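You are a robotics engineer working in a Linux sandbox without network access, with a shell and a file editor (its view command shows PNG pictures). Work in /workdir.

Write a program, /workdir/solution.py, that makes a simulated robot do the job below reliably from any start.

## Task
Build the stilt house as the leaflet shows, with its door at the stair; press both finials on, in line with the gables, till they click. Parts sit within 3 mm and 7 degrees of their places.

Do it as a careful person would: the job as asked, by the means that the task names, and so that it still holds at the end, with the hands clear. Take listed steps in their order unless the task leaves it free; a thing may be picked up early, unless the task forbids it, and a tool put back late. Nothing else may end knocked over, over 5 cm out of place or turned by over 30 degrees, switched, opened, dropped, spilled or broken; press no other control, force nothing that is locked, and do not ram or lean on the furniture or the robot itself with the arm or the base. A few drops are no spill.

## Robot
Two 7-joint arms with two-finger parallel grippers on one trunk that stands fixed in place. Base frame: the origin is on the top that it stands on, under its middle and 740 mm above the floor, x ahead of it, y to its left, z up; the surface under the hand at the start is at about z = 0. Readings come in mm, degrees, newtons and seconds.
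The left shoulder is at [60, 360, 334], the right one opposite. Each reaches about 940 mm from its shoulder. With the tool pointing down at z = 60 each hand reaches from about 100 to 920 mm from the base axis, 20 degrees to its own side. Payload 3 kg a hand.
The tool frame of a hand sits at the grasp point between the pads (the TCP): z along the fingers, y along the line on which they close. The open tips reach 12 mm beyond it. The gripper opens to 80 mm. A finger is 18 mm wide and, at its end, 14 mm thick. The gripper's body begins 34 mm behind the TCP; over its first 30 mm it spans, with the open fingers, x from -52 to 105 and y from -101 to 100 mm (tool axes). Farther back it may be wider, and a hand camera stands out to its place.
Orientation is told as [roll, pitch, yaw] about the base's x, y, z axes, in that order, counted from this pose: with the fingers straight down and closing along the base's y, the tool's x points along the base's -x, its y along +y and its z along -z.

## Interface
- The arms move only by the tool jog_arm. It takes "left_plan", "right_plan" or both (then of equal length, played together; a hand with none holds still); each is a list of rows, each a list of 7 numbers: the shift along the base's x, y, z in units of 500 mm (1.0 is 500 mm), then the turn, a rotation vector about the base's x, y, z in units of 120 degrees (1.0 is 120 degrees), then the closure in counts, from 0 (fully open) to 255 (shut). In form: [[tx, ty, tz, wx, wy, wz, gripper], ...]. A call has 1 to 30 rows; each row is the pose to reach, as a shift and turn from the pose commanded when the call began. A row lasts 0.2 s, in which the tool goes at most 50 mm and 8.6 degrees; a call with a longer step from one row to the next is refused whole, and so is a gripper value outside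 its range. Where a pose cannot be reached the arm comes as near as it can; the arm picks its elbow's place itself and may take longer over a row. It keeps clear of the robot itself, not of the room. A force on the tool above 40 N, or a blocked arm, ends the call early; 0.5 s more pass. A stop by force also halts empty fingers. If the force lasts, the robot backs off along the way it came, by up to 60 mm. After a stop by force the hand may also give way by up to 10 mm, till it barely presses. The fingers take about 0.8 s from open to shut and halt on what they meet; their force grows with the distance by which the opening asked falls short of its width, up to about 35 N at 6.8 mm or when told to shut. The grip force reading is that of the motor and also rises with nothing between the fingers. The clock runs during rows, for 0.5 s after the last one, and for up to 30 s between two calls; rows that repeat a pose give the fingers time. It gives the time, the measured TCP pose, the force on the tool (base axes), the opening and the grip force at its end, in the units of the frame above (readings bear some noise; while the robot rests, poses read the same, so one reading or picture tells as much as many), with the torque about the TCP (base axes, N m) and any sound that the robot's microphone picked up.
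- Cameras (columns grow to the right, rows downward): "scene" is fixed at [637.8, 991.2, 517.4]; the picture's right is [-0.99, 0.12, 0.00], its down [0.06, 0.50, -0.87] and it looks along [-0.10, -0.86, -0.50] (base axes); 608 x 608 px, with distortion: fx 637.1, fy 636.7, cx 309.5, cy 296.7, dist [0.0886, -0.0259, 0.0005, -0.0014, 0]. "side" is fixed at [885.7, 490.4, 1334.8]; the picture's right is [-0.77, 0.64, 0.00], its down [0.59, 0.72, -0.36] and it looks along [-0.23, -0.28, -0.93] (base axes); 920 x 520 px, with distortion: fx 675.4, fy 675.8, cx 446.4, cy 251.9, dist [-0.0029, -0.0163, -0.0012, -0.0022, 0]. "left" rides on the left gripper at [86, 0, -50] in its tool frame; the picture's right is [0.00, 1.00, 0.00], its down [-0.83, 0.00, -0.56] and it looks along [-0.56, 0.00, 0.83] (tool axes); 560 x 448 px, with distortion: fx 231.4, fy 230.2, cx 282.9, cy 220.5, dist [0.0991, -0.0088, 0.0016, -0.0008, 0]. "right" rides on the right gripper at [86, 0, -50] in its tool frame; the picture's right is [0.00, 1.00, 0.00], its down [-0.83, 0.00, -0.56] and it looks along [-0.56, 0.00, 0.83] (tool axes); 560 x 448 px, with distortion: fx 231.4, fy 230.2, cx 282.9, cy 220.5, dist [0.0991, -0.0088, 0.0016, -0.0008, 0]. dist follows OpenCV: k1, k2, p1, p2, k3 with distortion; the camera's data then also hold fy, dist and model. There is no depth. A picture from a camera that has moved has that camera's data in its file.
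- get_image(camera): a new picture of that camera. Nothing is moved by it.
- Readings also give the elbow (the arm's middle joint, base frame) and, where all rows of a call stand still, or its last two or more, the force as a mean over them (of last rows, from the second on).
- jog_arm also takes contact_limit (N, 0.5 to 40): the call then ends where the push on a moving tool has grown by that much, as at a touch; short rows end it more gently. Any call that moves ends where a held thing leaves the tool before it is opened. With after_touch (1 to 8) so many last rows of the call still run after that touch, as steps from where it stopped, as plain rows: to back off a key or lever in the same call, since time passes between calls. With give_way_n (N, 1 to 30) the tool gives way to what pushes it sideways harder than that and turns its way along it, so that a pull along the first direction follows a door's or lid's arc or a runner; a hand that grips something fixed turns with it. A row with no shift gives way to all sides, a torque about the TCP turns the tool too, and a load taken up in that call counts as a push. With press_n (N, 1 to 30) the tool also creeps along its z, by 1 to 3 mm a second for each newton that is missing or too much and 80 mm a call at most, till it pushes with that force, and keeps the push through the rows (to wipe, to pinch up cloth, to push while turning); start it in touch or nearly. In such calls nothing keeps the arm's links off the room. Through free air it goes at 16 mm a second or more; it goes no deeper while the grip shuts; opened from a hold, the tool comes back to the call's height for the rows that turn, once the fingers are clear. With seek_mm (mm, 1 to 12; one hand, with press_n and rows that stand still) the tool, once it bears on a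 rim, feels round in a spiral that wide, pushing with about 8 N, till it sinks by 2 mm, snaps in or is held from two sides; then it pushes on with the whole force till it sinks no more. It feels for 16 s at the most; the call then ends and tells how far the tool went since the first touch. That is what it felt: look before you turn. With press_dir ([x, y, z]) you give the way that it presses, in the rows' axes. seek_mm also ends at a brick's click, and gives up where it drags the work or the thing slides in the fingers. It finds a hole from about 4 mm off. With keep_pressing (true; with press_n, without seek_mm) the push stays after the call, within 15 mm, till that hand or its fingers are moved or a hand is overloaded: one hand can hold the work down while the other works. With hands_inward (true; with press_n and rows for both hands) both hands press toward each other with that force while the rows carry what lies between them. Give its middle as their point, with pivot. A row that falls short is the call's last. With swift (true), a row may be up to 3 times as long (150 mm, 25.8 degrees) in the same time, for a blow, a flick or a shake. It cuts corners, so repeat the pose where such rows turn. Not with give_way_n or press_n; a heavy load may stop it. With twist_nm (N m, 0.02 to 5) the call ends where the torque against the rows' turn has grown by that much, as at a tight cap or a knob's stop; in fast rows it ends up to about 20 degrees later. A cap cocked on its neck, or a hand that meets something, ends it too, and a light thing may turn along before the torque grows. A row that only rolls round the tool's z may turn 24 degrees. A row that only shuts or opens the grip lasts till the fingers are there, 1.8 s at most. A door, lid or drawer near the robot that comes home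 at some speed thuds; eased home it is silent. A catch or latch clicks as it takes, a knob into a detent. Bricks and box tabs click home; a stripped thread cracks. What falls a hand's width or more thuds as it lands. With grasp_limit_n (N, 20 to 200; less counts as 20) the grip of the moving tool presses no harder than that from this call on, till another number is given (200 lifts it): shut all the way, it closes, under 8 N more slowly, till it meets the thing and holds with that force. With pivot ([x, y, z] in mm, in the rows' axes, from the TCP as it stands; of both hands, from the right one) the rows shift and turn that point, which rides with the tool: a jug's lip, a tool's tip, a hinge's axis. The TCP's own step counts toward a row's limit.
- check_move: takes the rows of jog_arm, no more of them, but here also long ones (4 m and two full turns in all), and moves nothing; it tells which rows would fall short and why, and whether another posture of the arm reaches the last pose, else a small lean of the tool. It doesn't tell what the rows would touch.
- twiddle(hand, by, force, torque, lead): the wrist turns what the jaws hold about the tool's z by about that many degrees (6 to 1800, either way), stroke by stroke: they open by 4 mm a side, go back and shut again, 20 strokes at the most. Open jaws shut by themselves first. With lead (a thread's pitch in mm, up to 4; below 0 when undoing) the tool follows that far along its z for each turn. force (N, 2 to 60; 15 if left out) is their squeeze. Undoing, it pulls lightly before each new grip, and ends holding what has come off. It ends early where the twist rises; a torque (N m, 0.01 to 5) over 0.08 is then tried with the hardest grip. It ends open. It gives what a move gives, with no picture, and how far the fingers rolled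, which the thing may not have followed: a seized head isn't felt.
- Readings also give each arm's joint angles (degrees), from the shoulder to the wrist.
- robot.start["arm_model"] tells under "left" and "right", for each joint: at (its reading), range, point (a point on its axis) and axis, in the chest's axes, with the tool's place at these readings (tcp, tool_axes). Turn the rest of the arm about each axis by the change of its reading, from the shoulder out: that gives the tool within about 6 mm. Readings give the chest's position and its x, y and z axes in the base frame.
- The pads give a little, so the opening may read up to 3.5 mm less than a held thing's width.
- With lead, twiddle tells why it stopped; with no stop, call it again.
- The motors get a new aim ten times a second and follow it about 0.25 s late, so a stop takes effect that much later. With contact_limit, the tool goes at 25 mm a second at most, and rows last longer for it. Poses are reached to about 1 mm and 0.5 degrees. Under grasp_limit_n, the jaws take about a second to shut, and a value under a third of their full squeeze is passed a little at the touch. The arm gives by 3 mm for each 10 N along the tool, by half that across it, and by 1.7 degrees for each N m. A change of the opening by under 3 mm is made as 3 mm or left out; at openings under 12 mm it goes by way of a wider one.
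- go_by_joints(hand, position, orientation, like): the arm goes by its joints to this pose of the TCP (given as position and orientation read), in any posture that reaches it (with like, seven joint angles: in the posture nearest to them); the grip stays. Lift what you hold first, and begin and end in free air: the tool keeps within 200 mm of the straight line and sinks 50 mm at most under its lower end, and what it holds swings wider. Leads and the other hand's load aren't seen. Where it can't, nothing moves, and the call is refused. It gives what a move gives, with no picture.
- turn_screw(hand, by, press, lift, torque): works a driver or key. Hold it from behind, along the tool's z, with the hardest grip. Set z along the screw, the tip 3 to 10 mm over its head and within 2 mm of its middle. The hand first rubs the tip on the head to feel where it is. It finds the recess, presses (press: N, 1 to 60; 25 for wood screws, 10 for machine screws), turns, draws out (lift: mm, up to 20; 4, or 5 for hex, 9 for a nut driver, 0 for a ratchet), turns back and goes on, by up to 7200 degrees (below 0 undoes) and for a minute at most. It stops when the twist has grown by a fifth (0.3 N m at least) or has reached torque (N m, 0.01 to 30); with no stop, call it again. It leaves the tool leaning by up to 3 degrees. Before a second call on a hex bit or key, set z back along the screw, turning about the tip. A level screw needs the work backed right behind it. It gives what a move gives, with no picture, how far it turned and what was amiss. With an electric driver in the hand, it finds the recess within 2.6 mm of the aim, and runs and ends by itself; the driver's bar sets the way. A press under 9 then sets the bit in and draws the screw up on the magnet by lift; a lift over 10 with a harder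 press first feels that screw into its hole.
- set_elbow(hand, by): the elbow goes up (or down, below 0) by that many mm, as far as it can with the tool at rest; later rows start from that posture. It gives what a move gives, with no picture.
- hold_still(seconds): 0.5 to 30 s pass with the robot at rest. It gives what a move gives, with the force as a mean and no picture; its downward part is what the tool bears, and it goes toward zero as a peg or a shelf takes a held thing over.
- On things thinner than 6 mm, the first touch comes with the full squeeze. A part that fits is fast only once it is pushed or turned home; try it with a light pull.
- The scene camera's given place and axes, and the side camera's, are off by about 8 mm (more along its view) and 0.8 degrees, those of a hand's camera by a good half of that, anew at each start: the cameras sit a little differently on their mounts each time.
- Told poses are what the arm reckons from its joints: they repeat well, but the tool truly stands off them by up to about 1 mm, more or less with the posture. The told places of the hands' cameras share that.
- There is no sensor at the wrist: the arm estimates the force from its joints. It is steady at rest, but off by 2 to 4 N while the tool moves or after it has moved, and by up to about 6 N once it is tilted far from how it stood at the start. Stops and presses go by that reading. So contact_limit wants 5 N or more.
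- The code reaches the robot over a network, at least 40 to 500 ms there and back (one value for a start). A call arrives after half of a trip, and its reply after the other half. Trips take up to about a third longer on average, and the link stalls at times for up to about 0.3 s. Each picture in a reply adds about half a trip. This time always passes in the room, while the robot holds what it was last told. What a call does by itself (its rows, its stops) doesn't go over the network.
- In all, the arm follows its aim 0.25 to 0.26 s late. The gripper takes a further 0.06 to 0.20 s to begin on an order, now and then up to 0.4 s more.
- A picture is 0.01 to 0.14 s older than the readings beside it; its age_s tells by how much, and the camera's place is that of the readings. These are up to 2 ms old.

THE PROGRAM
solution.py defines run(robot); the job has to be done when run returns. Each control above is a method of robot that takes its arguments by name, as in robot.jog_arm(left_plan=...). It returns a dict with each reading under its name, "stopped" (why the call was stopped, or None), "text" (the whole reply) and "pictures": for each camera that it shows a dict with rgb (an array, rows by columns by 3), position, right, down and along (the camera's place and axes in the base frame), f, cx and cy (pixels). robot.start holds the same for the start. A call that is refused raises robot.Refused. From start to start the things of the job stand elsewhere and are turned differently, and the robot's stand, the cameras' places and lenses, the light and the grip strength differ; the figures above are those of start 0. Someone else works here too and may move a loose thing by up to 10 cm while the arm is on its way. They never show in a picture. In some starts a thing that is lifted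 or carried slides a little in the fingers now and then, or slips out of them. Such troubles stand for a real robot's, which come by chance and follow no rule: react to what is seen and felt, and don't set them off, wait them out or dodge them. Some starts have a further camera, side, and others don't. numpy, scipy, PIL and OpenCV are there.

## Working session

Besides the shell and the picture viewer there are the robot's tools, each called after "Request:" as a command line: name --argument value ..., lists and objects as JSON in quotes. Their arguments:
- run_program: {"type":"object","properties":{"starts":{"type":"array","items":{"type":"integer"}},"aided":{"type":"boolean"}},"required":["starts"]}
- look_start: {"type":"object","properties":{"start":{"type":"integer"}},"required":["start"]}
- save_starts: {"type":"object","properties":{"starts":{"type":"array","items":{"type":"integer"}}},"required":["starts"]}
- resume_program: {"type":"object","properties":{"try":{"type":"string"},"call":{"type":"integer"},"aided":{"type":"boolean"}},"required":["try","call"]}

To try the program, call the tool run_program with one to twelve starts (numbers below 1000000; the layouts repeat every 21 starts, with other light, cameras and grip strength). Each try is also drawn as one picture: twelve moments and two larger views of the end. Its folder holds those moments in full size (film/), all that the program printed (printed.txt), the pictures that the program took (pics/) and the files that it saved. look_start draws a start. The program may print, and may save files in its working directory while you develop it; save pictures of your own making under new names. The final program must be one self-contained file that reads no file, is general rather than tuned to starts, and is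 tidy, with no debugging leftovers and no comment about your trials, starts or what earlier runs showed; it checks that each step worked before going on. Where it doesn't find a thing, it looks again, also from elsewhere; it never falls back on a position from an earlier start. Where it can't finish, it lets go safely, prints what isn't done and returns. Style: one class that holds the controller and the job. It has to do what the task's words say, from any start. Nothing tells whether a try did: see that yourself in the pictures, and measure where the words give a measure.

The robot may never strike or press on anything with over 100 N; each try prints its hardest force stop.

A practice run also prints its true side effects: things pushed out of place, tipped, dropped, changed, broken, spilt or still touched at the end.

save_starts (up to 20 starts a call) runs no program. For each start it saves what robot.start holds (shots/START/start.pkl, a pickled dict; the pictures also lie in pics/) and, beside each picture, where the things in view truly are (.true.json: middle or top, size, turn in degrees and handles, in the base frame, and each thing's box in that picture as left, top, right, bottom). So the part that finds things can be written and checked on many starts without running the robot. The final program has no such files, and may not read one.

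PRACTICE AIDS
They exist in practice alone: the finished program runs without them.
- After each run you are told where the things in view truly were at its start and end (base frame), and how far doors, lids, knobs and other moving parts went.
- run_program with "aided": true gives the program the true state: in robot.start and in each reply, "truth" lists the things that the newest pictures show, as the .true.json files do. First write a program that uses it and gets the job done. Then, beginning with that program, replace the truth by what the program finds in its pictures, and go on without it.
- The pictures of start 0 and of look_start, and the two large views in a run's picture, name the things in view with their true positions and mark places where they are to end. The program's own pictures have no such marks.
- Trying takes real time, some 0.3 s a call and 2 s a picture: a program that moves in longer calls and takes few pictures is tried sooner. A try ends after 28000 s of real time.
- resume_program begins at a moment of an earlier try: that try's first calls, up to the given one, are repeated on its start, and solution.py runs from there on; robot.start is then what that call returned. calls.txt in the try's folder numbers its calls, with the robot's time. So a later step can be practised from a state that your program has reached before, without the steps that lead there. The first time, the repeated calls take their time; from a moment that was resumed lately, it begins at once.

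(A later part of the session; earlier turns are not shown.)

```bash
cd /workdir/src; cat p8_plan.py
```

```text
    # ------------------------------------------------------------------ choosing grips

    def bite(self, shape, tool, width):
        """How far a part reaches onto the pads from their rims, on the worse of its sides."""
        x, y, z = self.carry(inv(tool), shape.cloud.T).T
        depths = np.minimum(9 - abs(x), 12 - z)
        return min(depths[side * y > width / 2 - 1].max(initial=0) for side in (-1, 1))

    def grasps(self, shape):
        """The ways to hold a part: the tool's pose on it, the width and a cost for each.

        A small part may also be taken with the corners of the pads, by a hand that lies far over.
        """
        if shape.grasps is None:
            shape.grasps = []
            part = Record(kind="part", shape=shape, pose=np.eye(4))
            first, _, usual, _ = shape.pinches[0]
            for point, axis, width, backs, *surcharge in shape.pinches:
                pinch = self.pose(point)
                across = np.cross(axis, (1, 0, 0)) if axis[2] else (0, 0, -1)
                pinch[:3, :3] = np.transpose([np.cross(axis, across), axis, across])
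                holds = [(angle, (0, 0, -back))
                         for angle in range(0, 360, shape.grasp_step) for back in backs]
                if shape.radius < 27:
                    holds += [(angle + 90 * k, (6.5, 0, -9.5)) for angle in (40, 45, 50) for k in range(4)]
                for (angle, offset), flip in itertools.product(holds, (0, 180)):
                    tool = pinch @ self.pose(turn=(0, angle, 0)) @ self.spun(flip) @ self.pose(offset)
                    bite = self.bite(shape, tool, width)
                    if bite > 2.4 and all(self.box_gap(self.hand_boxes(width + slack), tool, [part], 3) > gap
                                          for slack, gap in ((6, 1.8), (1, 0.3))):
                        cost = (3 * offset[0] - offset[2] + 0.3 * norm(np.subtract(point, first))
                                + 2 * abs(width - usual) + 15 * max(0, 4.5 - bite) + sum(surcharge))
                        shape.grasps.append(Record(tool=tool, width=width, rough=False, cost=cost))
        return shape.grasps

    def rough_grasps(self, thing):
        """Grips across a small part as it lies, from any side. The pads will turn it as they shut."""
        places = list(dict.fromkeys(tuple(pinch[0]) for pinch in thing.shape.pinches))
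        places = self.carry(thing.pose, np.array(places[:3])) if thing.shape.radius < self.SMALL else []
        boxes, leans, grasps = self.hand_boxes(10), (-45, -30, -15, 0, 15, 30, 45, 55, 62, 68), []
        for place, yaw, lean, back in itertools.product(places, range(0, 360, 15), leans, (3, 7, 10)):
            tool = (self.pose(place, (0, 0, yaw)) @ self.pose(turn=(0, lean, 0))
                    @ self.TOOL_DOWN @ self.pose((0, 0, -back)))
            tool = self.raised(tool, max(0, self.lowest(thing) + 1 - self.least(boxes[:2], tool, 2),
                                         min(8, 3.5 - self.least(boxes[2:], tool, 2))))
            x, y, z = self.carry(inv(tool), self.points(thing)).T
            between = y[(abs(x) < 12) & (z < 14)]
            if len(between):
                low, high = between.min(), between.max()
                grasps.append(Record(tool=inv(thing.pose) @ tool @ self.pose((0, (low + high) / 2, 0)),
                                     width=high - low, rough=True, cost=3 * (high - low) + back ** 2))
        return grasps

    def over(self, tool, height):
        """A tool on its way up from a grip; if it closes aslant or lies low, it first backs out."""
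        low = any(tool[2, 3] < level and self.lean(tool, (0, 0, -1)) > lean
                  for level, lean in ((22.5, 37), (46, 54)))
        back = min(height, 70 if low else 30 if abs(tool[2, 1]) > 0.1 else 0)
        return self.raised(tool @ self.pose((0, 0, -back)), height - back)

    def room_at(self, thing, pose, grasp, slacks, held):
        """A cost for how tight and how blind it is to come down on a part at a pose, and the best opening.

        A part that is held already is taken as it sits, even if it touches the hand.
        """
        tool, things, least = pose @ grasp.tool, self.standing(thing), 0.5 if held else 2
        part, best = self.changed(thing, pose=pose), (np.inf, None)
        for slack in slacks:
            opening, gap = min(grasp.width + 2 * slack, self.FULL_OPENING), np.inf
            for height in (0, 12, 30, 60):
                passing, own = self.over(tool, height), [] if held and not height else [part]
                gap = min(gap, self.hand_gap(passing, opening, things, most=10))
                if gap < least or self.box_gap(self.hand_boxes(opening), passing, own, most=2) < 0.9 * least:
                    break
            else:
                best = min(best, (max(0, 9 - gap) ** 2 + 1.5 * (slacks[-1] - slack), opening))
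            if gap < least:
                break
        cost, opening = best if best[1] and (held or self.comes_free(thing, pose, grasp)) else (np.inf, None)
        if opening:
            camera = self.carry(self.raised(tool, 12), self.CAMERA_PLACE)
            points = self.carry(self.raised(pose, 12), thing.shape.skin[:40, :3])
            cost += 300 * max(0, np.mean(self.free_share(camera, points, things) < 1) - 0.15)
        return cost, opening

    def has_headroom(self, thing, pose):
        """Whether a part at a pose is free to go straight up; holes and slots may hold it."""
        points = self.carry(pose, thing.shape.cloud.T[::4])
        middle = self.carry(pose, thing.shape.middle)
        points[:, :2] += 2.5 * self.unit(middle[:2] - points[:, :2])
        return all(self.free_share(middle + (0, 0, 1e4), points + (0, 0, 3 if self.is_loose(other) else 15),
                                   [other]).min() > 1 for other in self.standing(thing))

    def may_come_free(self, thing, pose):
        """Whether a part has headroom at a pose, or is a small stray one that may be drawn out sideways."""
        return (thing.astray and thing.shape.radius < self.SMALL) or self.has_headroom(thing, pose)

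    def comes_free(self, thing, pose, grasp):
        """Whether a part at a pose can follow a grip on its way up."""
        way = [self.over(pose @ grasp.tool, height) @ inv(grasp.tool) for height in (12, 30, 50, 70)]
        return not thing.astray or self.has_headroom(thing, pose) or (
            self.has_headroom(thing, way[-1])
            and not any(self.overlap(thing, each, self.standing(thing)) for each in way))

    def is_loose(self, thing):
        return not thing.seat and thing.kind not in ("board", *self.FIXTURES)

    def has_porch(self, stance, things):
        """Whether an arm can leave a stance by some porch, and come back to it."""
        gap = functools.partial(self.gap_to_things, things=things)
        ways = (self.leg(stance, corners, gap) for corners in self.porches(stance, self.PORCH_HEIGHTS))
        return any(way and self.keeps_to(way[-1], way[::-1]) for way in ways)

    def access(self, arm, thing, pose, grasp, opening):
        """An arm's stances at a part with this pose and clear above it, or None if it has none."""
        tool, things = pose @ grasp.tool, self.standing(thing)
        stance = self.stance(arm, tool, opening=opening, load=thing, grasp=inv(grasp.tool))
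        if not stance:
            return None
        for rise in range(30, 200, 10):
            top = self.over(tool, rise)
            if min(self.hand_gap(top, opening, things + [self.changed(thing, pose=pose)]),
                   self.load_gap(thing.shape, top @ stance.grasp, things)) >= self.TRAVEL_GAP:
                break
        way, least = self.follow(stance, self.line(tool, top)), self.TRAVEL_GAP - 2 * bool(arm.load)
        if (way and min(self.link_gap(each, things) for each in [stance] + way) >= least
                and self.has_porch(way[-1], things)):
            return Record(low=stance, top=way[-1], rise=rise)
        return None

    def awkwardness(self, arm, tools, most_lean):
        """Costs for poses that grow with lean and turn, across the robot's middle, and with each vain try."""
        leans = self.lean(tools, (0, 0, -1))
        costs = (leans ** 1.5 / 8 + 0.02 * abs(self.twist(self.TOOL_DOWN, tools))
                 + 0.15 * np.maximum(0, -tools[..., 1, 3] * np.sign(arm.points[0, 1])))
        for vain in arm.vain:
            near = norm(tools[..., :2, 3] - vain[:2, 3], axis=-1) < 60
            costs += 30 * near * (norm((tools - vain)[..., :3, :3], axis=(-2, -1)) < 0.5)
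        return np.where((leans < most_lean) & (self.least(self.hand_boxes(10), tools, 2) > -1), costs, np.inf)

    def holder(self, thing):
        return next((arm for arm in self.arms.values() if arm.load is thing), None)

    @staticmethod
    def once(known, key, method, *arguments):
        """What a method gives; it is worked out only the first time, and kept in known."""
        if key not in known:
            known[key] = method(*arguments)
        return known[key]

    def options(self, thing, goals, arms, grasps, known, picking=False, dearest=np.inf):
        """Arms, grips and goals that leave room to set a part down, and if picking, to pick it up.

        They come by rising cost. Room is checked, and adds to the cost, only as they come up.
        """
        tools, queue = np.array([grasp.tool for grasp in grasps]), []
        for side, arm in enumerate(arms):
            costs = self.awkwardness(arm, np.array(goals)[:, None] @ tools, 95)
            costs += [grasp.cost for grasp in grasps]
            costs += self.awkwardness(arm, thing.pose @ tools, 65 + 10 * thing.astray) if picking else 0
            queue += [(costs[index, k], side, index, k, None) for index, k in np.argwhere(costs < dearest)]
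        heapq.heapify(queue)
        while queue and queue[0][0] < dearest:
            cost, side, index, k, ends = heapq.heappop(queue)
            arm, grasp = arms[side], grasps[k]
            if ends:
                yield Record(arm=arm, grasp=grasp, index=index, cost=cost, ends=ends)
                continue
            ends = []
            for pose, slacks in [(thing.pose, (2.5, 4, 7, 10))] * picking + [(goals[index], (3, 5, 8))]:
                if cost < dearest:
                    key = slacks, grasp.width, (pose @ grasp.tool + 0.013).round(1).tobytes()
                    tightness, opening = self.once(known, key, self.room_at, thing, pose, grasp, slacks,
                                                   bool(arm.load))
                    cost += tightness
                    ends.append((key, pose, opening))
            if cost < dearest:
                heapq.heappush(queue, (cost, side, index, k, ends))

    def in_reach(self, thing, option, known):
        """Whether the arm gets to both ends of an option; its stances there are then added to it."""
        found = []
        for key, pose, opening in option.ends:
            found.append(self.once(known, (key, option.arm.name), self.access, option.arm, thing,
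                                   pose, option.grasp, opening))
            if not found[-1]:
                return False
        option.pick, option.place = found[0], found[-1]
        return True

    def present_grasp(self, arm):
        return Record(tool=inv(arm.grasp), width=arm.width, cost=0)

    def plan_move(self, thing, goals, grasps=None, dearest=np.inf, known=None):
        """The cheapest way for one hand to bring a part to one of the goals, or None."""
        holder, known = self.holder(thing), {} if known is None else known
        if holder:
            options = self.options(thing, goals, [holder], [self.present_grasp(holder)], known)
        elif self.may_come_free(thing, thing.pose) and self.may_come_free(thing, goals[0]):
            options = self.options(thing, goals, list(self.arms.values()),
                                   grasps or self.grasps(thing.shape), known, True, dearest)
        else:
            return None
        return next((option for option in options if self.in_reach(thing, option, known)), None)

    # ------------------------------------------------------------------ laying a part aside

    def from_edge(self, spots):
        """How far spots lie within the part of the table that the things first stood on."""
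        return np.minimum(spots - self.table[0], self.table[1] - spots).min(axis=-1)

    def free_spots(self, thing):
        """A few spots on the table with room for a part: the handiest on the left, then on the right."""
        spots = np.mgrid[330:720:30, -300:600:30].reshape(2, -1).T.astype(float)
        spots = spots[self.from_edge(spots) > norm(thing.shape.half[:2]) + 20]
        others = np.vstack([self.points(each, 5)[:, :2] for each in self.standing(thing)])
        room = cdist(spots, others).min(axis=1) - norm(thing.shape.half[:2])
        from_house = norm(spots - self.board.pose[:2, 3], axis=1) - thing.shape.radius
        costs = (0.2 * abs(spots[:, 0] - 540) + 0.05 * abs(spots[:, 1] - 350)
                 - np.minimum(room, 80) - 0.7 * np.minimum(from_house, 290))
        best = []
        for count, usable in ((3, room > 10), (5, (room > 10) & (spots[:, 1] < 0))):
            for spot in spots[usable][np.argsort(costs[usable])]:
                if len(best) < count and all(norm(spot - other) > 70 for other in best):
                    best.append(spot)
        return best

    def lying_poses(self, thing, spot, rest):
        """A part on the table at a spot, with the same side up as in a rest and turned every way."""
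        parts = [self.changed(thing, pose=self.spun(yaw) @ rest) for yaw in range(0, 360, 30)]
        return [self.moved(part.pose, (*(spot - self.middle(part)[:2]), -self.lowest(part)))
                for part in parts]

    @contextlib.contextmanager
    def supposing(self, things, pose):
        """Takes parts to lie at another pose for a while."""
        poses, loads = [thing.pose for thing in things], [arm.load for arm in self.arms.values()]
        for thing in things:
            thing.pose = pose
            if holder := self.holder(thing):
                holder.load = None
        yield
        for thing, start in zip(things, poses):
            thing.pose = start
        for arm, load in zip(self.arms.values(), loads):
            arm.load = load

    def plan_aside(self, thing, rest, suits=lambda: True, height=0, grasps=None):
        """A move that lays a part in a rest at a free spot where it suits; or None."""
        known = {}
        for spot in self.free_spots(thing):
            poses = [self.raised(pose, height) for pose in self.lying_poses(thing, spot, rest)]
            while poses and (plan := self.plan_move(thing, poses, grasps, known=known)):
                plan.pose = poses.pop(plan.index)
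                with self.supposing([thing], plan.pose):
                    if suits():
                        return plan
        return None

    # ------------------------------------------------------------------ drawing a fallen part out

    def hookings(self, thing):
        """Arms and tool poses with room to set a corner of shut fingers into a window; the handiest first."""
        things, found = self.standing(thing), []
        turns = np.array([self.spun(yaw) @ self.pose(turn=(roll, lean, 0)) @ self.TOOL_DOWN
                          for yaw in range(0, 360, 15) for lean in (-56, -38, -20, 20, 38, 56)
                          for roll in (-28, -13, 13, 28)])
        corners = np.einsum("nij,nj->ni", turns[:, :3, :3], -np.sign(turns[:, 2, :3]) * (9, 14, 12))
        for x in thing.shape.hooks:
            tools = turns.copy()
            tools[:, :3, 3] = self.carry(thing.pose, np.array([x, 0, 28])) + (0, 0, 2.5) - corners
            found += [(cost + 0.5 * abs(x), arm, tool) for arm in self.arms.values()
                      for cost, tool in zip(self.awkwardness(arm, tools, 65), tools) if cost < np.inf]
        return [(arm, tool) for _, arm, tool in sorted(found, key=lambda each: each[0])
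                if abs(tool[:3, 2] @ thing.pose[:3, 1]) > 0.45
                and all(self.hand_gap(self.over(tool, height), 0, things, 6) > 3
                        for height in (0, 12, 30, 60))]

    def overlap(self, thing, pose, others):
        """How many points of a part at a pose lie within other things; a touch at its sides is none."""
        points = self.carry(pose, thing.shape.cloud.T[::2])
        points[:, :2] += 2.5 * self.unit(self.carry(pose, thing.shape.middle)[:2] - points[:, :2])
        return sum(self.within(each, points).sum() for each in others)

    def ledges(self, things):
        """The low, flat things that a fallen part may lie on."""
        return [each for each in things if each.kind in ("board", *self.RACKS)]

    def levels(self, points, things):
        """The heights of the tops of things, or else of the table, over the places of some points."""
        shares = self.free_share(points.mean(axis=0) + (0, 0, 1e4), points * (1, 1, 0), things)
        return np.maximum(0, 1e4 * (1 - shares))

    def laid_flat(self, thing):
        """The pose of a part on the table right below it, on the side that it has most nearly down."""
        axes = np.vstack([thing.pose[:3, :3].T, -thing.pose[:3, :3].T])
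        turn = Rotation.align_vectors((0, 0, 1), axes[axes[:, 2].argmax()])[0].as_rotvec(degrees=True)
        return self.lying_poses(thing, self.middle(thing)[:2], self.pose(turn=turn) @ thing.pose)[0]

    def free_slides(self, thing, below):
        """Shifts by which a part may slide: on and off what is below it, but not onto another ledge."""
        things, place = self.without(self.standing(thing), below), self.middle(thing)[:2]
        checks = [(self.raised(thing.pose, 4), things),
                  (self.raised(self.laid_flat(thing), 4), self.ledges(things))]
        allowed = [self.overlap(thing, *check) for check in checks]
        margin = min(30, self.from_edge(place) - 1)
        for heading in range(0, 360, 15):
            for length in range(5, 211, 5):
                shift = length * self.spun(heading)[:3, 0]
                overlaps = [self.overlap(thing, self.moved(pose, shift), others) for pose, others in checks]
                if np.greater(overlaps, allowed).any() or self.from_edge(place + shift[:2]) < margin:
                    break
                if length % 30 == 0:
                    yield shift

    def slides(self, thing):
        """Shifts that bring a part to where it can be gripped, or else more into the open; the best first."""
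        things, flat, found = self.standing(thing), self.laid_flat(thing), []
        sunk = self.raised(thing.pose, -3)
        below = [each for each in self.ledges(things) if self.overlap(thing, sunk, [each]) > 3]
        tall = np.vstack([self.points(each, 5) for each in things])
        tall = tall[tall[:, 2] > 40, :2]
        for shift in self.free_slides(thing, below):
            part = self.changed(thing, pose=self.moved(flat, shift))
            level = self.levels(self.points(part, 4), below).max()
            tipping = level - self.levels(self.middle(part)[None], below)[0]
            part.pose = self.raised(part.pose, level)
            with self.supposing([thing], part.pose):
                plan = self.plan_move(thing, [part.pose])
            room, new_room = cdist([self.middle(each)[:2] for each in (thing, part)], tall).min(axis=1)
            if plan or new_room > room + 8:
                cost = plan.cost + 3 * level + 6 * tipping if plan else 1000 - 2 * new_room
                found.append((cost + 0.4 * norm(shift), self.middle(part) - self.middle(thing)))
        return [shift for _, shift in sorted(found, key=lambda each: each[0])]

    def plan_drag(self, thing):
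        """A way to draw a fallen wall or gable by a window to a better place; or None."""
        hookings, things, known = self.hookings(thing), self.standing(thing), {}
        for shift in self.slides(thing) if hookings else []:
            for k, (arm, tool) in enumerate(hookings):
                poses = self.line(tool, self.moved(tool, shift * (1, 1, 0)), 10) + [self.moved(tool, shift)]
                if all(self.hand_gap(pose, 0, things, 6) > 3 for pose in poses[::-1]):
                    grasp = Record(tool=inv(thing.pose) @ tool, width=0)
                    start = self.once(known, k, self.access, arm, thing, thing.pose, grasp, 0)
                    end = start and self.access(arm, thing, self.moved(thing.pose, shift), grasp, 0)
                    if end and self.keeps_to(start.low, [end.low]):
                        return Record(arm=arm, grasp=grasp, pick=start, place=end, cost=0)
        return None

    # ------------------------------------------------------------------ from hand to hand

    def hands_fit(self, first, second, least=5):
        """Whether two hands can hold a part in these grips, and each come and go along its fingers."""
        boxes = [self.hand_boxes(min(grasp.width + self.PASSING_SLACK, self.FULL_OPENING))
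                 for grasp in (first, second)]
        edges = [(each[:, :1] + self.CUBE_EDGES * (each[:, 1:] - each[:, :1])).reshape(-1, 3)
                 for each in boxes]
        for backs in ((0, 0), (25, 0), (0, 25), (60, 0), (0, 60)):
            tools = [grasp.tool @ self.pose((0, 0, -back)) for grasp, back in zip((first, second), backs)]
            for k in (0, 1):
                points = self.carry(inv(tools[k]) @ tools[1 - k], edges[1 - k])
                if self.box_distances(np.float32(boxes[k]), np.float32(points.T)).min() < least:
                    return False
        return True

    def meeting_poses(self, thing, options):
        """Poses of a part in the air, with each of two hands on its own side of it; the handiest first."""
        sides = [np.sign(option.arm.points[0, 1]) for option in options]
        across = sum(side * option.grasp.tool[:3, 2] for side, option in zip(sides, options))
        level = self.pose(turn=Rotation.align_vectors((0, -1, 0), across)[0].as_rotvec(degrees=True))
        poses = [self.pose(place, (0, 0, yaw)) @ self.pose(turn=(0, roll, 0))
                 for place in ((560, -100, 250), (560, 100, 280), (600, 0, 330))
                 for yaw in (0, -25, 25) for roll in range(0, 360, 30)]
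        poses = np.array(poses) @ level @ self.pose(-thing.shape.middle)
        costs = sum(self.awkwardness(option.arm, poses @ option.grasp.tool, 110) for option in options)
        costs += self.random.uniform(0, 30, len(poses))
        return [poses[k] for k in np.argsort(costs)[:40] if costs[k] < np.inf]

    def meeting(self, thing, options, pose):
        """For each of two arms its stance with the part at a pose, and backed away from it; or None."""
        things, stances = self.standing(thing), []
        for option in options:
            tool = pose @ option.grasp.tool
            near = self.stance(option.arm, tool, load=thing, grasp=inv(option.grasp.tool),
                               opening=min(option.grasp.width + self.PASSING_SLACK, self.FULL_OPENING))
            away = self.line(tool, tool @ self.pose((0, 0, -80 - thing.shape.radius)))
            way = near and self.follow(self.changed(near, load=None), away)
            if not way or min(self.gap_to_things(each, things) for each in [near] + way) < 20:
                return None
            stances.append(Record(near=near, away=way[-1]))
        for one, other in (stances, stances[::-1]):
            if (self.gap_between(one.near, other.away) < self.TRAVEL_GAP
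                    or not self.has_porch(one.near, things) or not self.has_porch(one.away, things)):
                return None
        return stances

    def distinct(self, options, count):
        """The first so many options with another arm or another grip each."""
        best = {}
        for option in itertools.takewhile(lambda _: len(best) < count, options):
            best.setdefault((option.arm.name, id(option.grasp)), option)
        return list(best.values())

    def plan_pass(self, thing, goals):
        """A way to bring a part to one of the goals by passing it from hand to hand, or None."""
        holder, grasps, known = self.holder(thing), self.grasps(thing.shape), {}
        arms = list(self.arms.values())
        if holder:
            firsts = [Record(arm=holder, grasp=self.present_grasp(holder), cost=0)]
        else:
            free = self.may_come_free(thing, thing.pose)
            firsts = self.distinct(self.options(thing, [thing.pose], arms, grasps, known), 200 * free)
        seconds = self.distinct(self.options(thing, goals, self.without(arms, [holder]), grasps, known),
                                400 * bool(firsts))
        pairs = [(first, second) for first in firsts for second in seconds if first.arm is not second.arm]
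        pairs.sort(key=lambda pair: pair[0].cost + pair[1].cost
                   + 80 * pair[0].grasp.tool[:3, 2] @ pair[1].grasp.tool[:3, 2])
        usable = ((first, second) for first, second in pairs[:6000]
                  if self.hands_fit(first.grasp, second.grasp) and self.in_reach(thing, second, known)
                  and (holder or self.in_reach(thing, first, known)))
        for pair in itertools.islice(usable, 25):
            for pose in self.meeting_poses(thing, pair):
                if stances := self.meeting(thing, pair, pose):
                    return Record(first=pair[0], second=pair[1], giving=stances[0], taking=stances[1])
        return None

    # ------------------------------------------------------------------ the watching hand

    def watch_worth(self, watcher, worker, thing):
        """How much a watching camera adds to what the working hand's own camera sees of a part."""
        view = self.imagined_view(watcher, worker)
        weights = self.visible_edges(view, thing, [thing] + self.standing())[3]
        rays = self.unit(np.array([self.camera(view)[:3, 3], self.carry(worker.tool, self.CAMERA_PLACE)])
                         - self.middle(thing))
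        return weights.sum() * norm(np.cross(*rays)) / norm(self.camera(view)[:3, 3] - self.middle(thing))

    def post_watcher(self, thing, access, height, *others):
        """Takes the other hand to where it sees a part that is held that high over a low stance.

        It keeps clear of the working arm's stances in that access, and of some others.
        """
        worker = self.changed(access.low, tool=self.raised(access.low.tool, height))
        thing = self.changed(thing, pose=worker.tool @ worker.grasp)
        stances = [access.low, access.top, *others]
        watcher, posts = self.other(worker), []
        side = np.sign(watcher.points[0, 1])
        tools = [self.view_pose(self.middle(thing), distance, -side * heading, dip)
                 for heading in range(-10, 191, 20) for distance in (250, 300, 370, 450)
                 for dip in (12, 28, 42)]
        for stance in [watcher] + [self.stance(watcher, tool) for tool in tools]:
            if (stance and abs(stance.joints[4]) < 110
                    and min(self.gap_between(stance, each) for each in stances) > 30
                    and self.hand_gap(stance.tool, stance.opening, self.standing()) > 20
                    and self.link_gap(stance, self.standing()) > 20):
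                tried = any(norm((stance.tool - vain)[:, 3]) < 130 for vain in watcher.vain[-2:])
                favour = 0.2 if tried else 1.5 if stance is watcher else 1
                posts.append((favour * self.watch_worth(stance, worker, thing), stance))
        for _, stance in sorted(posts, key=lambda post: -post[0])[:8]:
            if self.try_travel(watcher, stance):
                return
        self.park(watcher, *stances)
```

```bash
cd /workdir/src; cat p7_room.py p90_stock.py
```

```text
    # ------------------------------------------------------------------ keeping clear

    def standing(self, *left_out):
        """The things that no hand holds; a missing one is taken to be where it was last."""
        return self.without(self.things + self.missing,
                            [*left_out, *(arm.load for arm in self.arms.values())])

    @staticmethod
    def box_distances(boxes, points):
        """The distance of each column of points from the nearest of some boxes."""
        outside = np.maximum(boxes[:, 0, :, None] - points, points - boxes[:, 1, :, None])
        return np.sqrt((np.maximum(outside, 0) ** 2).sum(axis=1).min(axis=0))

    def box_gap(self, boxes, pose, things, most=25.0):
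        """How far boxes in a pose's frame are from some things."""
        inverse = inv(pose)
        for thing in things:
            seen, doubt = inverse @ thing.pose, 3 if thing.kind == "leaflet" else 0
            middle = self.carry(seen, thing.shape.middle)
            reach = abs(seen[:3, :3]) @ thing.shape.half + most + doubt
            near = ((boxes[:, 0] < middle + reach) & (boxes[:, 1] > middle - reach)).all(axis=1)
            if most > 0 and near.any():
                points = np.float32(seen[:3, :3]) @ thing.shape.cloud + np.float32(seen[:3, 3:])
                most = min(most, self.box_distances(np.float32(boxes[near]), points).min() - doubt)
        return most

    @staticmethod
    def least(boxes, pose, axis):
        """The least coordinate along one of the base's axes of boxes in a pose's frame."""
        row = pose[..., axis, :3]
        reach = row @ boxes.sum(axis=1).T - abs(row) @ (boxes[:, 1] - boxes[:, 0]).T
        return reach.min(axis=-1) / 2 + pose[..., axis, 3]

    def hand_gap(self, tool, opening, things, most=25.0):
        """How far a hand is from things, from the shoulders' columns and from what lies behind.

        The very tips of the fingers do not count: they may come down on what a flat part lies on.
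        """
        boxes, feet = self.hand_boxes(opening), self.feet
        columns = self.box_distances(boxes, self.carry(inv(tool), feet[:, :3]).T) - feet[:, 3]
        boxes[:2, 1, 2] -= 2
        if self.least(boxes[:2], tool, 2) < 2:
            return 0
        gap = min(self.least(boxes[2:], tool, 2), self.least(boxes, tool, 0), columns.min())
        return self.box_gap(boxes, tool, things, min(gap, most))

    def load_gap(self, shape, pose, things):
        """How far a carried part is from things and the table, less the way that it may slide."""
        box = np.array([[shape.middle - shape.half, shape.middle + shape.half]])
        height, slide = self.carry(pose, shape.corners)[:, 2].min(), min(0.4 * shape.radius, 20)
        return min(height, self.box_gap(box, pose, things, 25 + slide)) - slide

    def link_gap(self, arm, things):
        """How far an arm's links are from the table and from things."""
        balls = self.link_balls(arm)
        gap = (balls[:, 2] - balls[:, 3]).min()
        for thing in things:
            reach = norm(balls[:, :3] - self.middle(thing), axis=1) - thing.shape.radius
            near = balls[reach - balls[:, 3] < 25]
            if len(near):
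                gap = min(gap, (cdist(near[:, :3], self.points(thing, 3)) - near[:, 3:]).min() - 5)
        return gap

    def gap_between(self, arm, other):
        first, second = self.arm_balls(arm), self.arm_balls(other)
        return (cdist(first[:, :3], second[:, :3]) - first[:, 3:] - second[:, 3]).min()

    def gap_to_things(self, arm, things):
        """How far an arm with its hand and load is from things."""
        gaps = [self.hand_gap(arm.tool, arm.opening, things), self.link_gap(arm, things)]
        if arm.load:
            gaps.append(self.load_gap(arm.load.shape, arm.tool @ arm.grasp, things))
        return min(gaps)

    def gap(self, arm):
        """How far an arm with its hand and load is from all else."""
        return min(self.gap_to_things(arm, self.standing()), self.gap_between(arm, self.other(arm)))

    @staticmethod
    def leeway(arm, joints):
        """How far the joint nearest to a limit is from it."""
        return abs(arm.limits - joints[:, None]).min()

    def stance(self, arm, tool, **changes):
        """An arm as it would stand with its tool at a pose, or None if it does not reach it.

        An arm that holds a part may go a little farther than one that has yet to choose its grip.
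        """
        shift, turn = self.difference(arm.tool, tool)
        near, grace = arm.load and norm(shift) < 120 and norm(turn) < 20, 2 * bool(arm.load)
        joints = self.solve(arm, tool, arm.joints, 15) if near else self.posture_for(arm, tool)
        if joints is None or self.leeway(arm, joints) < (2.5 if near else 5 - grace):
            return None
        strain = max(14 - abs(arm.limits[6] - joints[6]).min(), abs(joints[2]) - 40, abs(joints[4]) - 120)
        return self.changed(arm, tool=tool, joints=joints, **changes) if near or strain < 2 * grace else None

    def following(self, arm, poses):
        """An arm as it would stand at each of these poses in turn, as far as it gets."""
        joints, least = arm.joints, min(2.3, self.leeway(arm, arm.joints))
        for pose in poses:
            joints = self.solve(arm, pose, joints)
            if joints is None or self.leeway(arm, joints) < least:
                return
            yield self.changed(arm, tool=pose, joints=joints)

    def follow(self, arm, poses):
        """An arm's stances at all these poses, or None if it falls short."""
        stances = list(self.following(arm, poses))
        return stances if len(stances) == len(poses) else None

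    def porches(self, stance, heights):
        """Poses by way of which a tool may come or go: straight above, or upright and well out."""
        tool, shoulder = stance.tool, stance.points[0, :2]
        out = tool[:2, 3] - shoulder
        place = (*(shoulder + self.unit(out) * np.clip(norm(out), 400, 600)), tool[2, 3])
        upright = self.pose(place, (0, 0, self.twist(self.TOOL_DOWN, tool))) @ self.TOOL_DOWN
        for height in heights:
            above, beside = (self.raised(pose, max(0, height - pose[2, 3])) for pose in (tool, upright))
            yield from ([above], [above, beside], [beside])

    def clear_run(self, start, poses, gap):
        """An arm's stances at these poses for as long as it stays clear by a measure.

        An arm that starts in a tight spot has to gain room as it goes.
        """
        slack = gap(start) - 1

        def is_clear(stance):
            return gap(stance) > min(self.TRAVEL_GAP - 3, slack + 0.2 * norm((stance.tool - start.tool)[:2]))

        return list(itertools.takewhile(is_clear, self.following(start, poses)))

    def leg(self, start, corners, gap):
        """Stances a row apart on a clear way through corners, resting at each; or None."""
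        stances = [start]
        for corner in corners:
            last = stances[-1]
            if not np.allclose(last.tool, corner, atol=0.01):
                poses = self.arc(last, last.tool, corner, self.twist(last.tool, corner))
                way = self.clear_run(last, poses, gap)
                if len(way) < len(poses):
                    return None
                stances += way + way[-1:]
        return stances

    def may_swing(self, stance, joints):
        """Whether an arm has room to change into another posture with its tool where it is."""
        count = int(abs(joints - stance.joints).max() / 8) + 2
        for passing in np.linspace(stance.joints, joints, count):
            tool = self.chain(stance, passing)[0]
            if (norm((tool - stance.tool)[:, 3]) > 120 or
                    self.gap(self.changed(stance, tool=tool, joints=passing)) < self.TRAVEL_GAP + 6):
                return False
        untried = all(norm((stance.tool - vain)[:, 3]) > 80 for vain in stance.vain[-4:])
        return untried and stance.tool[2, 3] > 160

    def crossing(self, leaving, coming):
        """The legs that join a way out to a way in, which is given from its end; or None.

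        The arm's posture drifts as it goes. So the way between is followed from both its ends,
        and where they meet the arm changes from the one posture into the other.
        """
        here, there = leaving[-1], coming[-1]
        twist, bearable = self.twist(here.tool, there.tool), min(14, self.leeway(there, coming[0].joints) - 2)
        for turn in (twist, twist - 360 * np.sign(twist)):
            poses = [here.tool] + self.arc(here, here.tool, there.tool, turn)
            ahead = self.clear_run(here, poses, self.gap)
            behind = self.clear_run(there, poses[::-1], self.gap)
            shared = range(len(poses) - len(behind), len(ahead))
            for k in sorted({shared[n * (len(shared) - 1) // 2] for n in range(3) if shared}):
                first = leaving + ahead[:k + 1]
                second = behind[:len(poses) - k][::-1] + coming[::-1]
                before, after = first[-1], second[0]
                drift = abs(before.joints - after.joints).max()
                if drift < bearable and self.keeps_to(before, second):
                    return [first + second[1:]]
                if drift < 150 and self.keeps_to(after, second) and self.may_swing(before, after.joints):
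                    return [first, second]
        return None

    def keeps_to(self, start, stances):
        """Whether an arm that follows the tool of these stances ends in about the last one's posture."""
        way = self.follow(start, [stance.tool for stance in stances])
        return way is not None and abs(way[-1].joints - stances[-1].joints).max() < 14

    def routes(self, ends, heights, tries):
        """The outcomes of so many tries to join two stances by porches at these heights."""
        porches = [[[]] + list(self.porches(end, heights)) for end in ends]
        way = functools.cache(lambda end, k: self.leg(ends[end], porches[end][k], self.gap))
        pairs = itertools.product(*(range(len(each)) for each in porches))
        pairs = sorted(pairs, key=lambda pair: max(pair) + 2 * abs(pair[0] - pair[1]))
        usable = ((way(0, out), way(1, back)) for out, back in pairs if way(0, out) and way(1, back))
        return itertools.starmap(self.crossing, itertools.islice(usable, tries))

    def route(self, arm, goal):
        """A clear way to a stance, as legs of stances with a change of posture between; or None.

        A part is carried low if that can be done.
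        """
        ends = (arm, self.changed(arm, tool=goal.tool, joints=goal.joints))
        if self.gap(ends[1]) < 8:
            return None
        low = self.routes(ends, self.LOW_PORCH_HEIGHTS, 8 * bool(arm.load))
        return next(filter(None, itertools.chain(low, self.routes(ends, self.PORCH_HEIGHTS, 25))), None)

    def try_travel(self, arm, goal):
        """Takes an arm to a stance if there is a clear way. Tells whether it got there."""
        legs = goal and self.route(arm, goal)
        return bool(legs) and all(
            (leg is legs[0] or self.change_posture(arm, leg[0].joints))
            and self.jog(arm, self.paced(arm, [each.tool for each in leg])) for leg in legs)

    def paced(self, arm, poses):
        """Poses a row apart that lead a tool through these. A part is carried at a gentle pace."""
        poses = list(itertools.dropwhile(lambda pose: np.allclose(pose, arm.tool, atol=0.01), poses))
        step = self.CARRYING_SHIFT if arm.load else self.ROW_SHIFT
        return [pose for ends in zip([arm.tool] + poses, poses) for pose in self.line(*ends, step)]

    def park(self, arm, *others):
        """Takes an arm up and out to its own side, if it can be, clear of some stances of the other."""
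        side = np.sign(arm.points[0, 1])
        stances = (self.stance(arm, self.pose((x, side * y, 320)) @ self.TOOL_DOWN)
                   for x, y in ((480, 440), (420, 540), (560, 380), (330, 700)))
        stances = sorted(filter(None, stances),
                         key=lambda stance: any(self.gap_between(stance, other) < 25 for other in others))
        return any(self.try_travel(arm, stance) for stance in stances)

    def travel(self, arm, goal):
        """Takes an arm to a stance, after sending the other arm aside if need be."""
        for aside in (None, self.other(arm), arm, self.other(arm)):
            if aside:
                self.park(aside, *[goal] * (aside is not arm))
            if self.try_travel(arm, goal):
                return
        arm.vain.append(goal.tool)
        raise RuntimeError(f"the {arm.name} hand finds no way")
    # ------------------------------------------------------------------ taking stock

    def look_from(self, arm, target, distance, heading, dip):
        """A view of a point from there, or None if the hand does not get there."""
        stance = self.stance(arm, self.view_pose(target, distance, heading, dip))
        roomy = stance and self.gap_to_things(stance, self.standing()) > 24
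        return self.look(arm) if roomy and self.try_travel(arm, stance) else None

    def look_over(self, hand):
        """Views from high up of a hand's side of the table."""
        views = [self.look_from(self.arms[hand], *outlook) for outlook in self.OUTLOOKS[hand]]
        return [view for view in views if view]

    def look_about(self, place, distance, dip, count):
        """Views of a place from some sides, by the nearer hand as far as it gets there."""
        views, taken = [], []
        for arm in sorted(self.arms.values(), key=lambda each: norm(each.points[0] - place)):
            if len(views) < count and not arm.load:
                self.keep_away(self.other(arm), place)
                side = np.sign(arm.points[0, 1])
                for heading in -side * np.array([0, 80, 160, -70, 120, 40, -35, 200]):
                    wanted = len(views) < count and all(abs((heading - each + 180) % 360 - 180) > 35
                                                        for each in taken)
                    if wanted and (view := self.look_from(arm, place, distance, heading, dip)):
                        views.append(view)
                        taken.append(heading)
        return views

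    def keep_away(self, arm, place):
        """Parks an arm that stands near a place."""
        balls = self.arm_balls(arm)
        if (norm(balls[:, :2] - place[:2], axis=1) - balls[:, 3]).min() < 170:
            self.park(arm)

    def first_rests(self, kind):
        """How a part is laid out for the job."""
        heights = {"stilt": 6, "gable": 16, "window wall": 16, "door wall": 16, "finial": 8}
        return self.pose([(0, 0, heights.get(kind, 0))], (0, 90 * (kind == "finial"), 0))

    def fallen_rests(self, shape, count=2000):
        """Many ways in which a part may lie: on any side or aslant, on the table or on things."""
        hull = ConvexHull(shape.corners)
        slants = self.random.normal(size=(count, 3)) * self.random.choice((1e-3, 0.15, 0.6), (count, 1))
        downs = self.unit(hull.equations[self.some_faces(hull, count), :3] + slants)
        poses = self.pose(turn=self.unit(np.cross(downs, (0, 0, -1))) * np.degrees(np.arccos(-downs[:, 2:])))
        poses[:, 2, 3] = (self.random.choice((0, 0, 0, 0, 8, 17, 17, 17, 45, 74), count)
                          - (poses[:, 2, :3] @ shape.corners.T).min(axis=1))
        return poses

    def discover(self, kind, views):
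        """Finds a thing as it is laid out; if the views do not show it well, it is sought in more."""
        least, found = 0.1 if kind == "board" else 0.25, []
        for more in (None, None, "left", "right"):
            views = views + (self.look_over(more) if more else [])
            found.append(self.find(kind, views, self.first_rests(kind)))
            thing, merit = max(found, key=lambda each: each[1])
            if merit > (least if kind in ("board", "leaflet") else 0.42):
                break
        if merit < least:
            raise RuntimeError(f"no {kind} is seen")
        self.things.append(thing)
        return thing

    def add_rack(self, kind):
        """Puts a rack under the row of parts that stand in it."""
        places = np.array([thing.pose[:2, 3] for thing in self.things if thing.kind in self.RACKS[kind]])
        x, y = np.linalg.svd(places - places.mean(axis=0))[2][0]
        pose = self.pose((*places.mean(axis=0), 0), (0, 0, np.degrees(np.arctan2(y, x))))
        self.things.append(self.make_thing(kind, pose))

    def calibrate(self, views, things, reaches):
        """Finds how both cameras sit on their mounts from things that many views share."""
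        for view in views:
            view.play = 0.3
        groups = [([thing], self.on_level(4, 4)) for thing in things]
        self.fit(views, groups, reaches, eyes=list(self.arms.values()))

    def calibrate_roughly(self, views):
        """Turns each view so that it shows the board in its place, and calibrates from that."""
        pose, aligned = self.board.pose, []
        for view in views:
            merit = self.search_about(self.board, [view], pose, self.spread(10, (0, 0, 2)),
                                      self.spread(5, 1))
            if merit > 0.45:
                camera = self.camera(view)
                view.offset = inv(camera) @ pose @ inv(self.board.pose) @ camera
                aligned.append(view)
            self.board.pose = pose
        self.calibrate(aligned, [self.board], (2, 3, 2, 2))

    def tell_walls_apart(self, views):
        """Swaps the two walls if the views suit that better."""
        walls = [thing for thing in self.things if thing.kind in ("window wall", "door wall")]
        merits = []
        for _ in range(2):
            walls[0].pose, walls[1].pose = walls[1].pose, walls[0].pose
            merits.append(sum(self.merit(wall, views) for wall in walls))
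        if merits[0] > merits[1]:
            walls[0].pose, walls[1].pose = walls[1].pose, walls[0].pose

    def take_stock(self):
        """Finds the board, the leaflet and all parts, and calibrates both cameras on them."""
        sides = {hand: self.look_over(hand) for hand in ("right", "left")}
        views = sides["right"] + sides["left"]
        self.board = self.discover("board", views)
        self.calibrate_roughly(views)
        self.discover("leaflet", views)
        for rack, kinds in self.RACKS.items():
            for kind in kinds:
                self.discover(kind, sides["right"])
            self.add_rack(rack)
        self.tell_walls_apart(sides["right"])
        for kind in ("roof", "floor", "jar", "finial", "finial", "stair"):
            self.discover(kind, sides["left"])
        for arm in self.arms.values():
            side = np.sign(arm.points[0, 1])
            near = (self.look_from(arm, self.middle(self.board), 240, -side * heading, dip)
                    for heading, dip in ((160, 75), (80, 55), (0, 70)))
            views += [view for view in near if view]
            self.park(arm)
        parts = [thing for thing in self.things if thing.kind != "leaflet"]
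        self.calibrate(views, parts, (4, 3, 2, 1.5, 1.5))
        corners = np.vstack([self.corners(thing)[:, :2] for thing in self.things])
        self.table = corners.min(axis=0), corners.max(axis=0)

    # ------------------------------------------------------------------ finding a part again

    def best_place(self, thing, views, distance):
        """Where the views best show a missing part, with the merit.

        It may be where it was, in a seat close by, shifted on the table, or fallen over.
        """
        near, found = (self.middle(thing), distance), []
        seats = [seat for seat in self.seats if seat.kind == thing.kind and not self.occupant(seat)
                 and norm((self.home(seat) - thing.pose)[:2, 3]) < 12]
        seated = [min(self.goals(seat), key=lambda goal: abs(self.twist(goal, thing.pose))) for seat in seats]
        for pose in [thing.pose] + seated:
            same = self.changed(thing, pose=pose)
            found.append((same, self.search_about(same, views, pose, self.spread(2, 4), self.spread(1.5, 2))))
        rests = np.array([self.first_rests(thing.kind)[0], thing.pose])
        for level in (True, False):
            if max(merit for _, merit in found) < 0.6:
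                found.append(self.find(thing.kind, views, rests, near, level))
            rests = self.fallen_rests(thing.shape)
        return max(found, key=lambda each: each[1])

    def seek(self, thing):
        """Looks for a missing part about its last place, in ever wider rings. Returns the close views."""
        place, views = np.append(self.middle(thing)[:2], max(40, 0.6 * self.middle(thing)[2])), []
        for distance, dip, ring in ((270, 65, 200), (330, 48, 300), (420, 75, 900)):
            views += self.look_about(place, distance, dip, 3)
            found, merit = self.best_place(thing, views, ring) if views else (None, 0)
            if merit > 0.25:
                self.things.append(found)
                close = self.look_about(self.middle(found), 150 + thing.shape.radius, 60, 2)
                self.things.pop()
                found, merit = self.best_place(found, close + views[-3:], 40)
                if merit > 0.4:
                    thing.pose = self.raised(found.pose, max(0, -self.lowest(found)))
                    return close + views
        raise RuntimeError(f"the {thing.kind} is not found again")

    def clash(self, one, other):
        """Whether two parts reach well into each other."""
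        return any(self.depth_in(planes, self.carry(inv(outer.pose), self.points(inner))).max() > 4
                   for inner, outer in ((one, other), (other, one)) for planes in outer.shape.planes)

    def check_things(self, things, views):
        """Measures things anew in views that show them; those that are not there go missing.

        Parts that others have been built upon cannot have left their seats. A loose part
        cannot be where another one has come to lie.
        """
        for thing in things:
            if thing.seat and not self.has_headroom(thing, thing.pose):
                continue
            if self.is_loose(thing) and any(self.clash(thing, other) for other in self.things
                                            if other.astray and other is not thing):
                self.miss(thing)
            elif sum(self.visible_edges(view, thing, self.things)[3].sum() for view in views) > 60:
                seen = self.changed(thing)
                self.things = self.without(self.things, [thing])
                merit = self.search_about(seen, views, seen.pose, self.spread(1.5, 2), self.spread(1.5, 2))
                self.things.append(thing)
                shift, turn = self.difference(thing.pose, seen.pose)
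                if merit < 0.2 or (merit > 0.4 and (norm(shift) > 3.5 or norm(turn) > 6)):
                    self.miss(thing)

    def landed(self, thing):
        """The pose of a part that has sunk straight down onto what is below it."""
        points = self.points(thing, 4)
        heights = points[:, 2] - self.levels(points, self.standing(thing))
        return self.raised(thing.pose, -max(0, heights.min()))

    def miss(self, thing):
        """Notes that a thing is not where it was taken to be."""
        if self.holder(thing):
            self.holder(thing).load = None
            thing.pose = self.landed(thing)
        self.things = self.without(self.things, [thing])
        self.missing.append(thing)
        thing.seat, thing.astray = None, True

    def find_missing(self):
        """Finds all missing parts again, and checks what lies round about them."""
        for arm in self.arms.values():
            if self.missing and not arm.load:
                self.back_off(arm)
        checked = []
        while self.missing:
            thing, start = self.missing[0], self.missing[0].pose
            views = self.seek(thing)
            if thing is self.board:
                for part in self.house()[1:]:
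                    part.pose = thing.pose @ inv(start) @ part.pose
            self.things.append(self.missing.pop(0))
            self.measure_house(views)
            self.settle(thing)
            checked.append(thing)
            near = [each for each in self.without(self.standing(), checked + self.missing)
                    if each.kind not in self.FIXTURES
                    and norm(self.middle(each) - self.middle(thing)) < 120 + each.shape.radius]
            self.check_things(near, views)
            checked += near

    def back_off(self, arm):
        """Takes a low hand straight up, if it is free to go."""
        way = self.leg(arm, [self.raised(arm.tool, max(0, 170 - arm.tool[2, 3]))], self.gap)
        if way:
            self.jog(arm, [stance.tool for stance in way[1:]])
```

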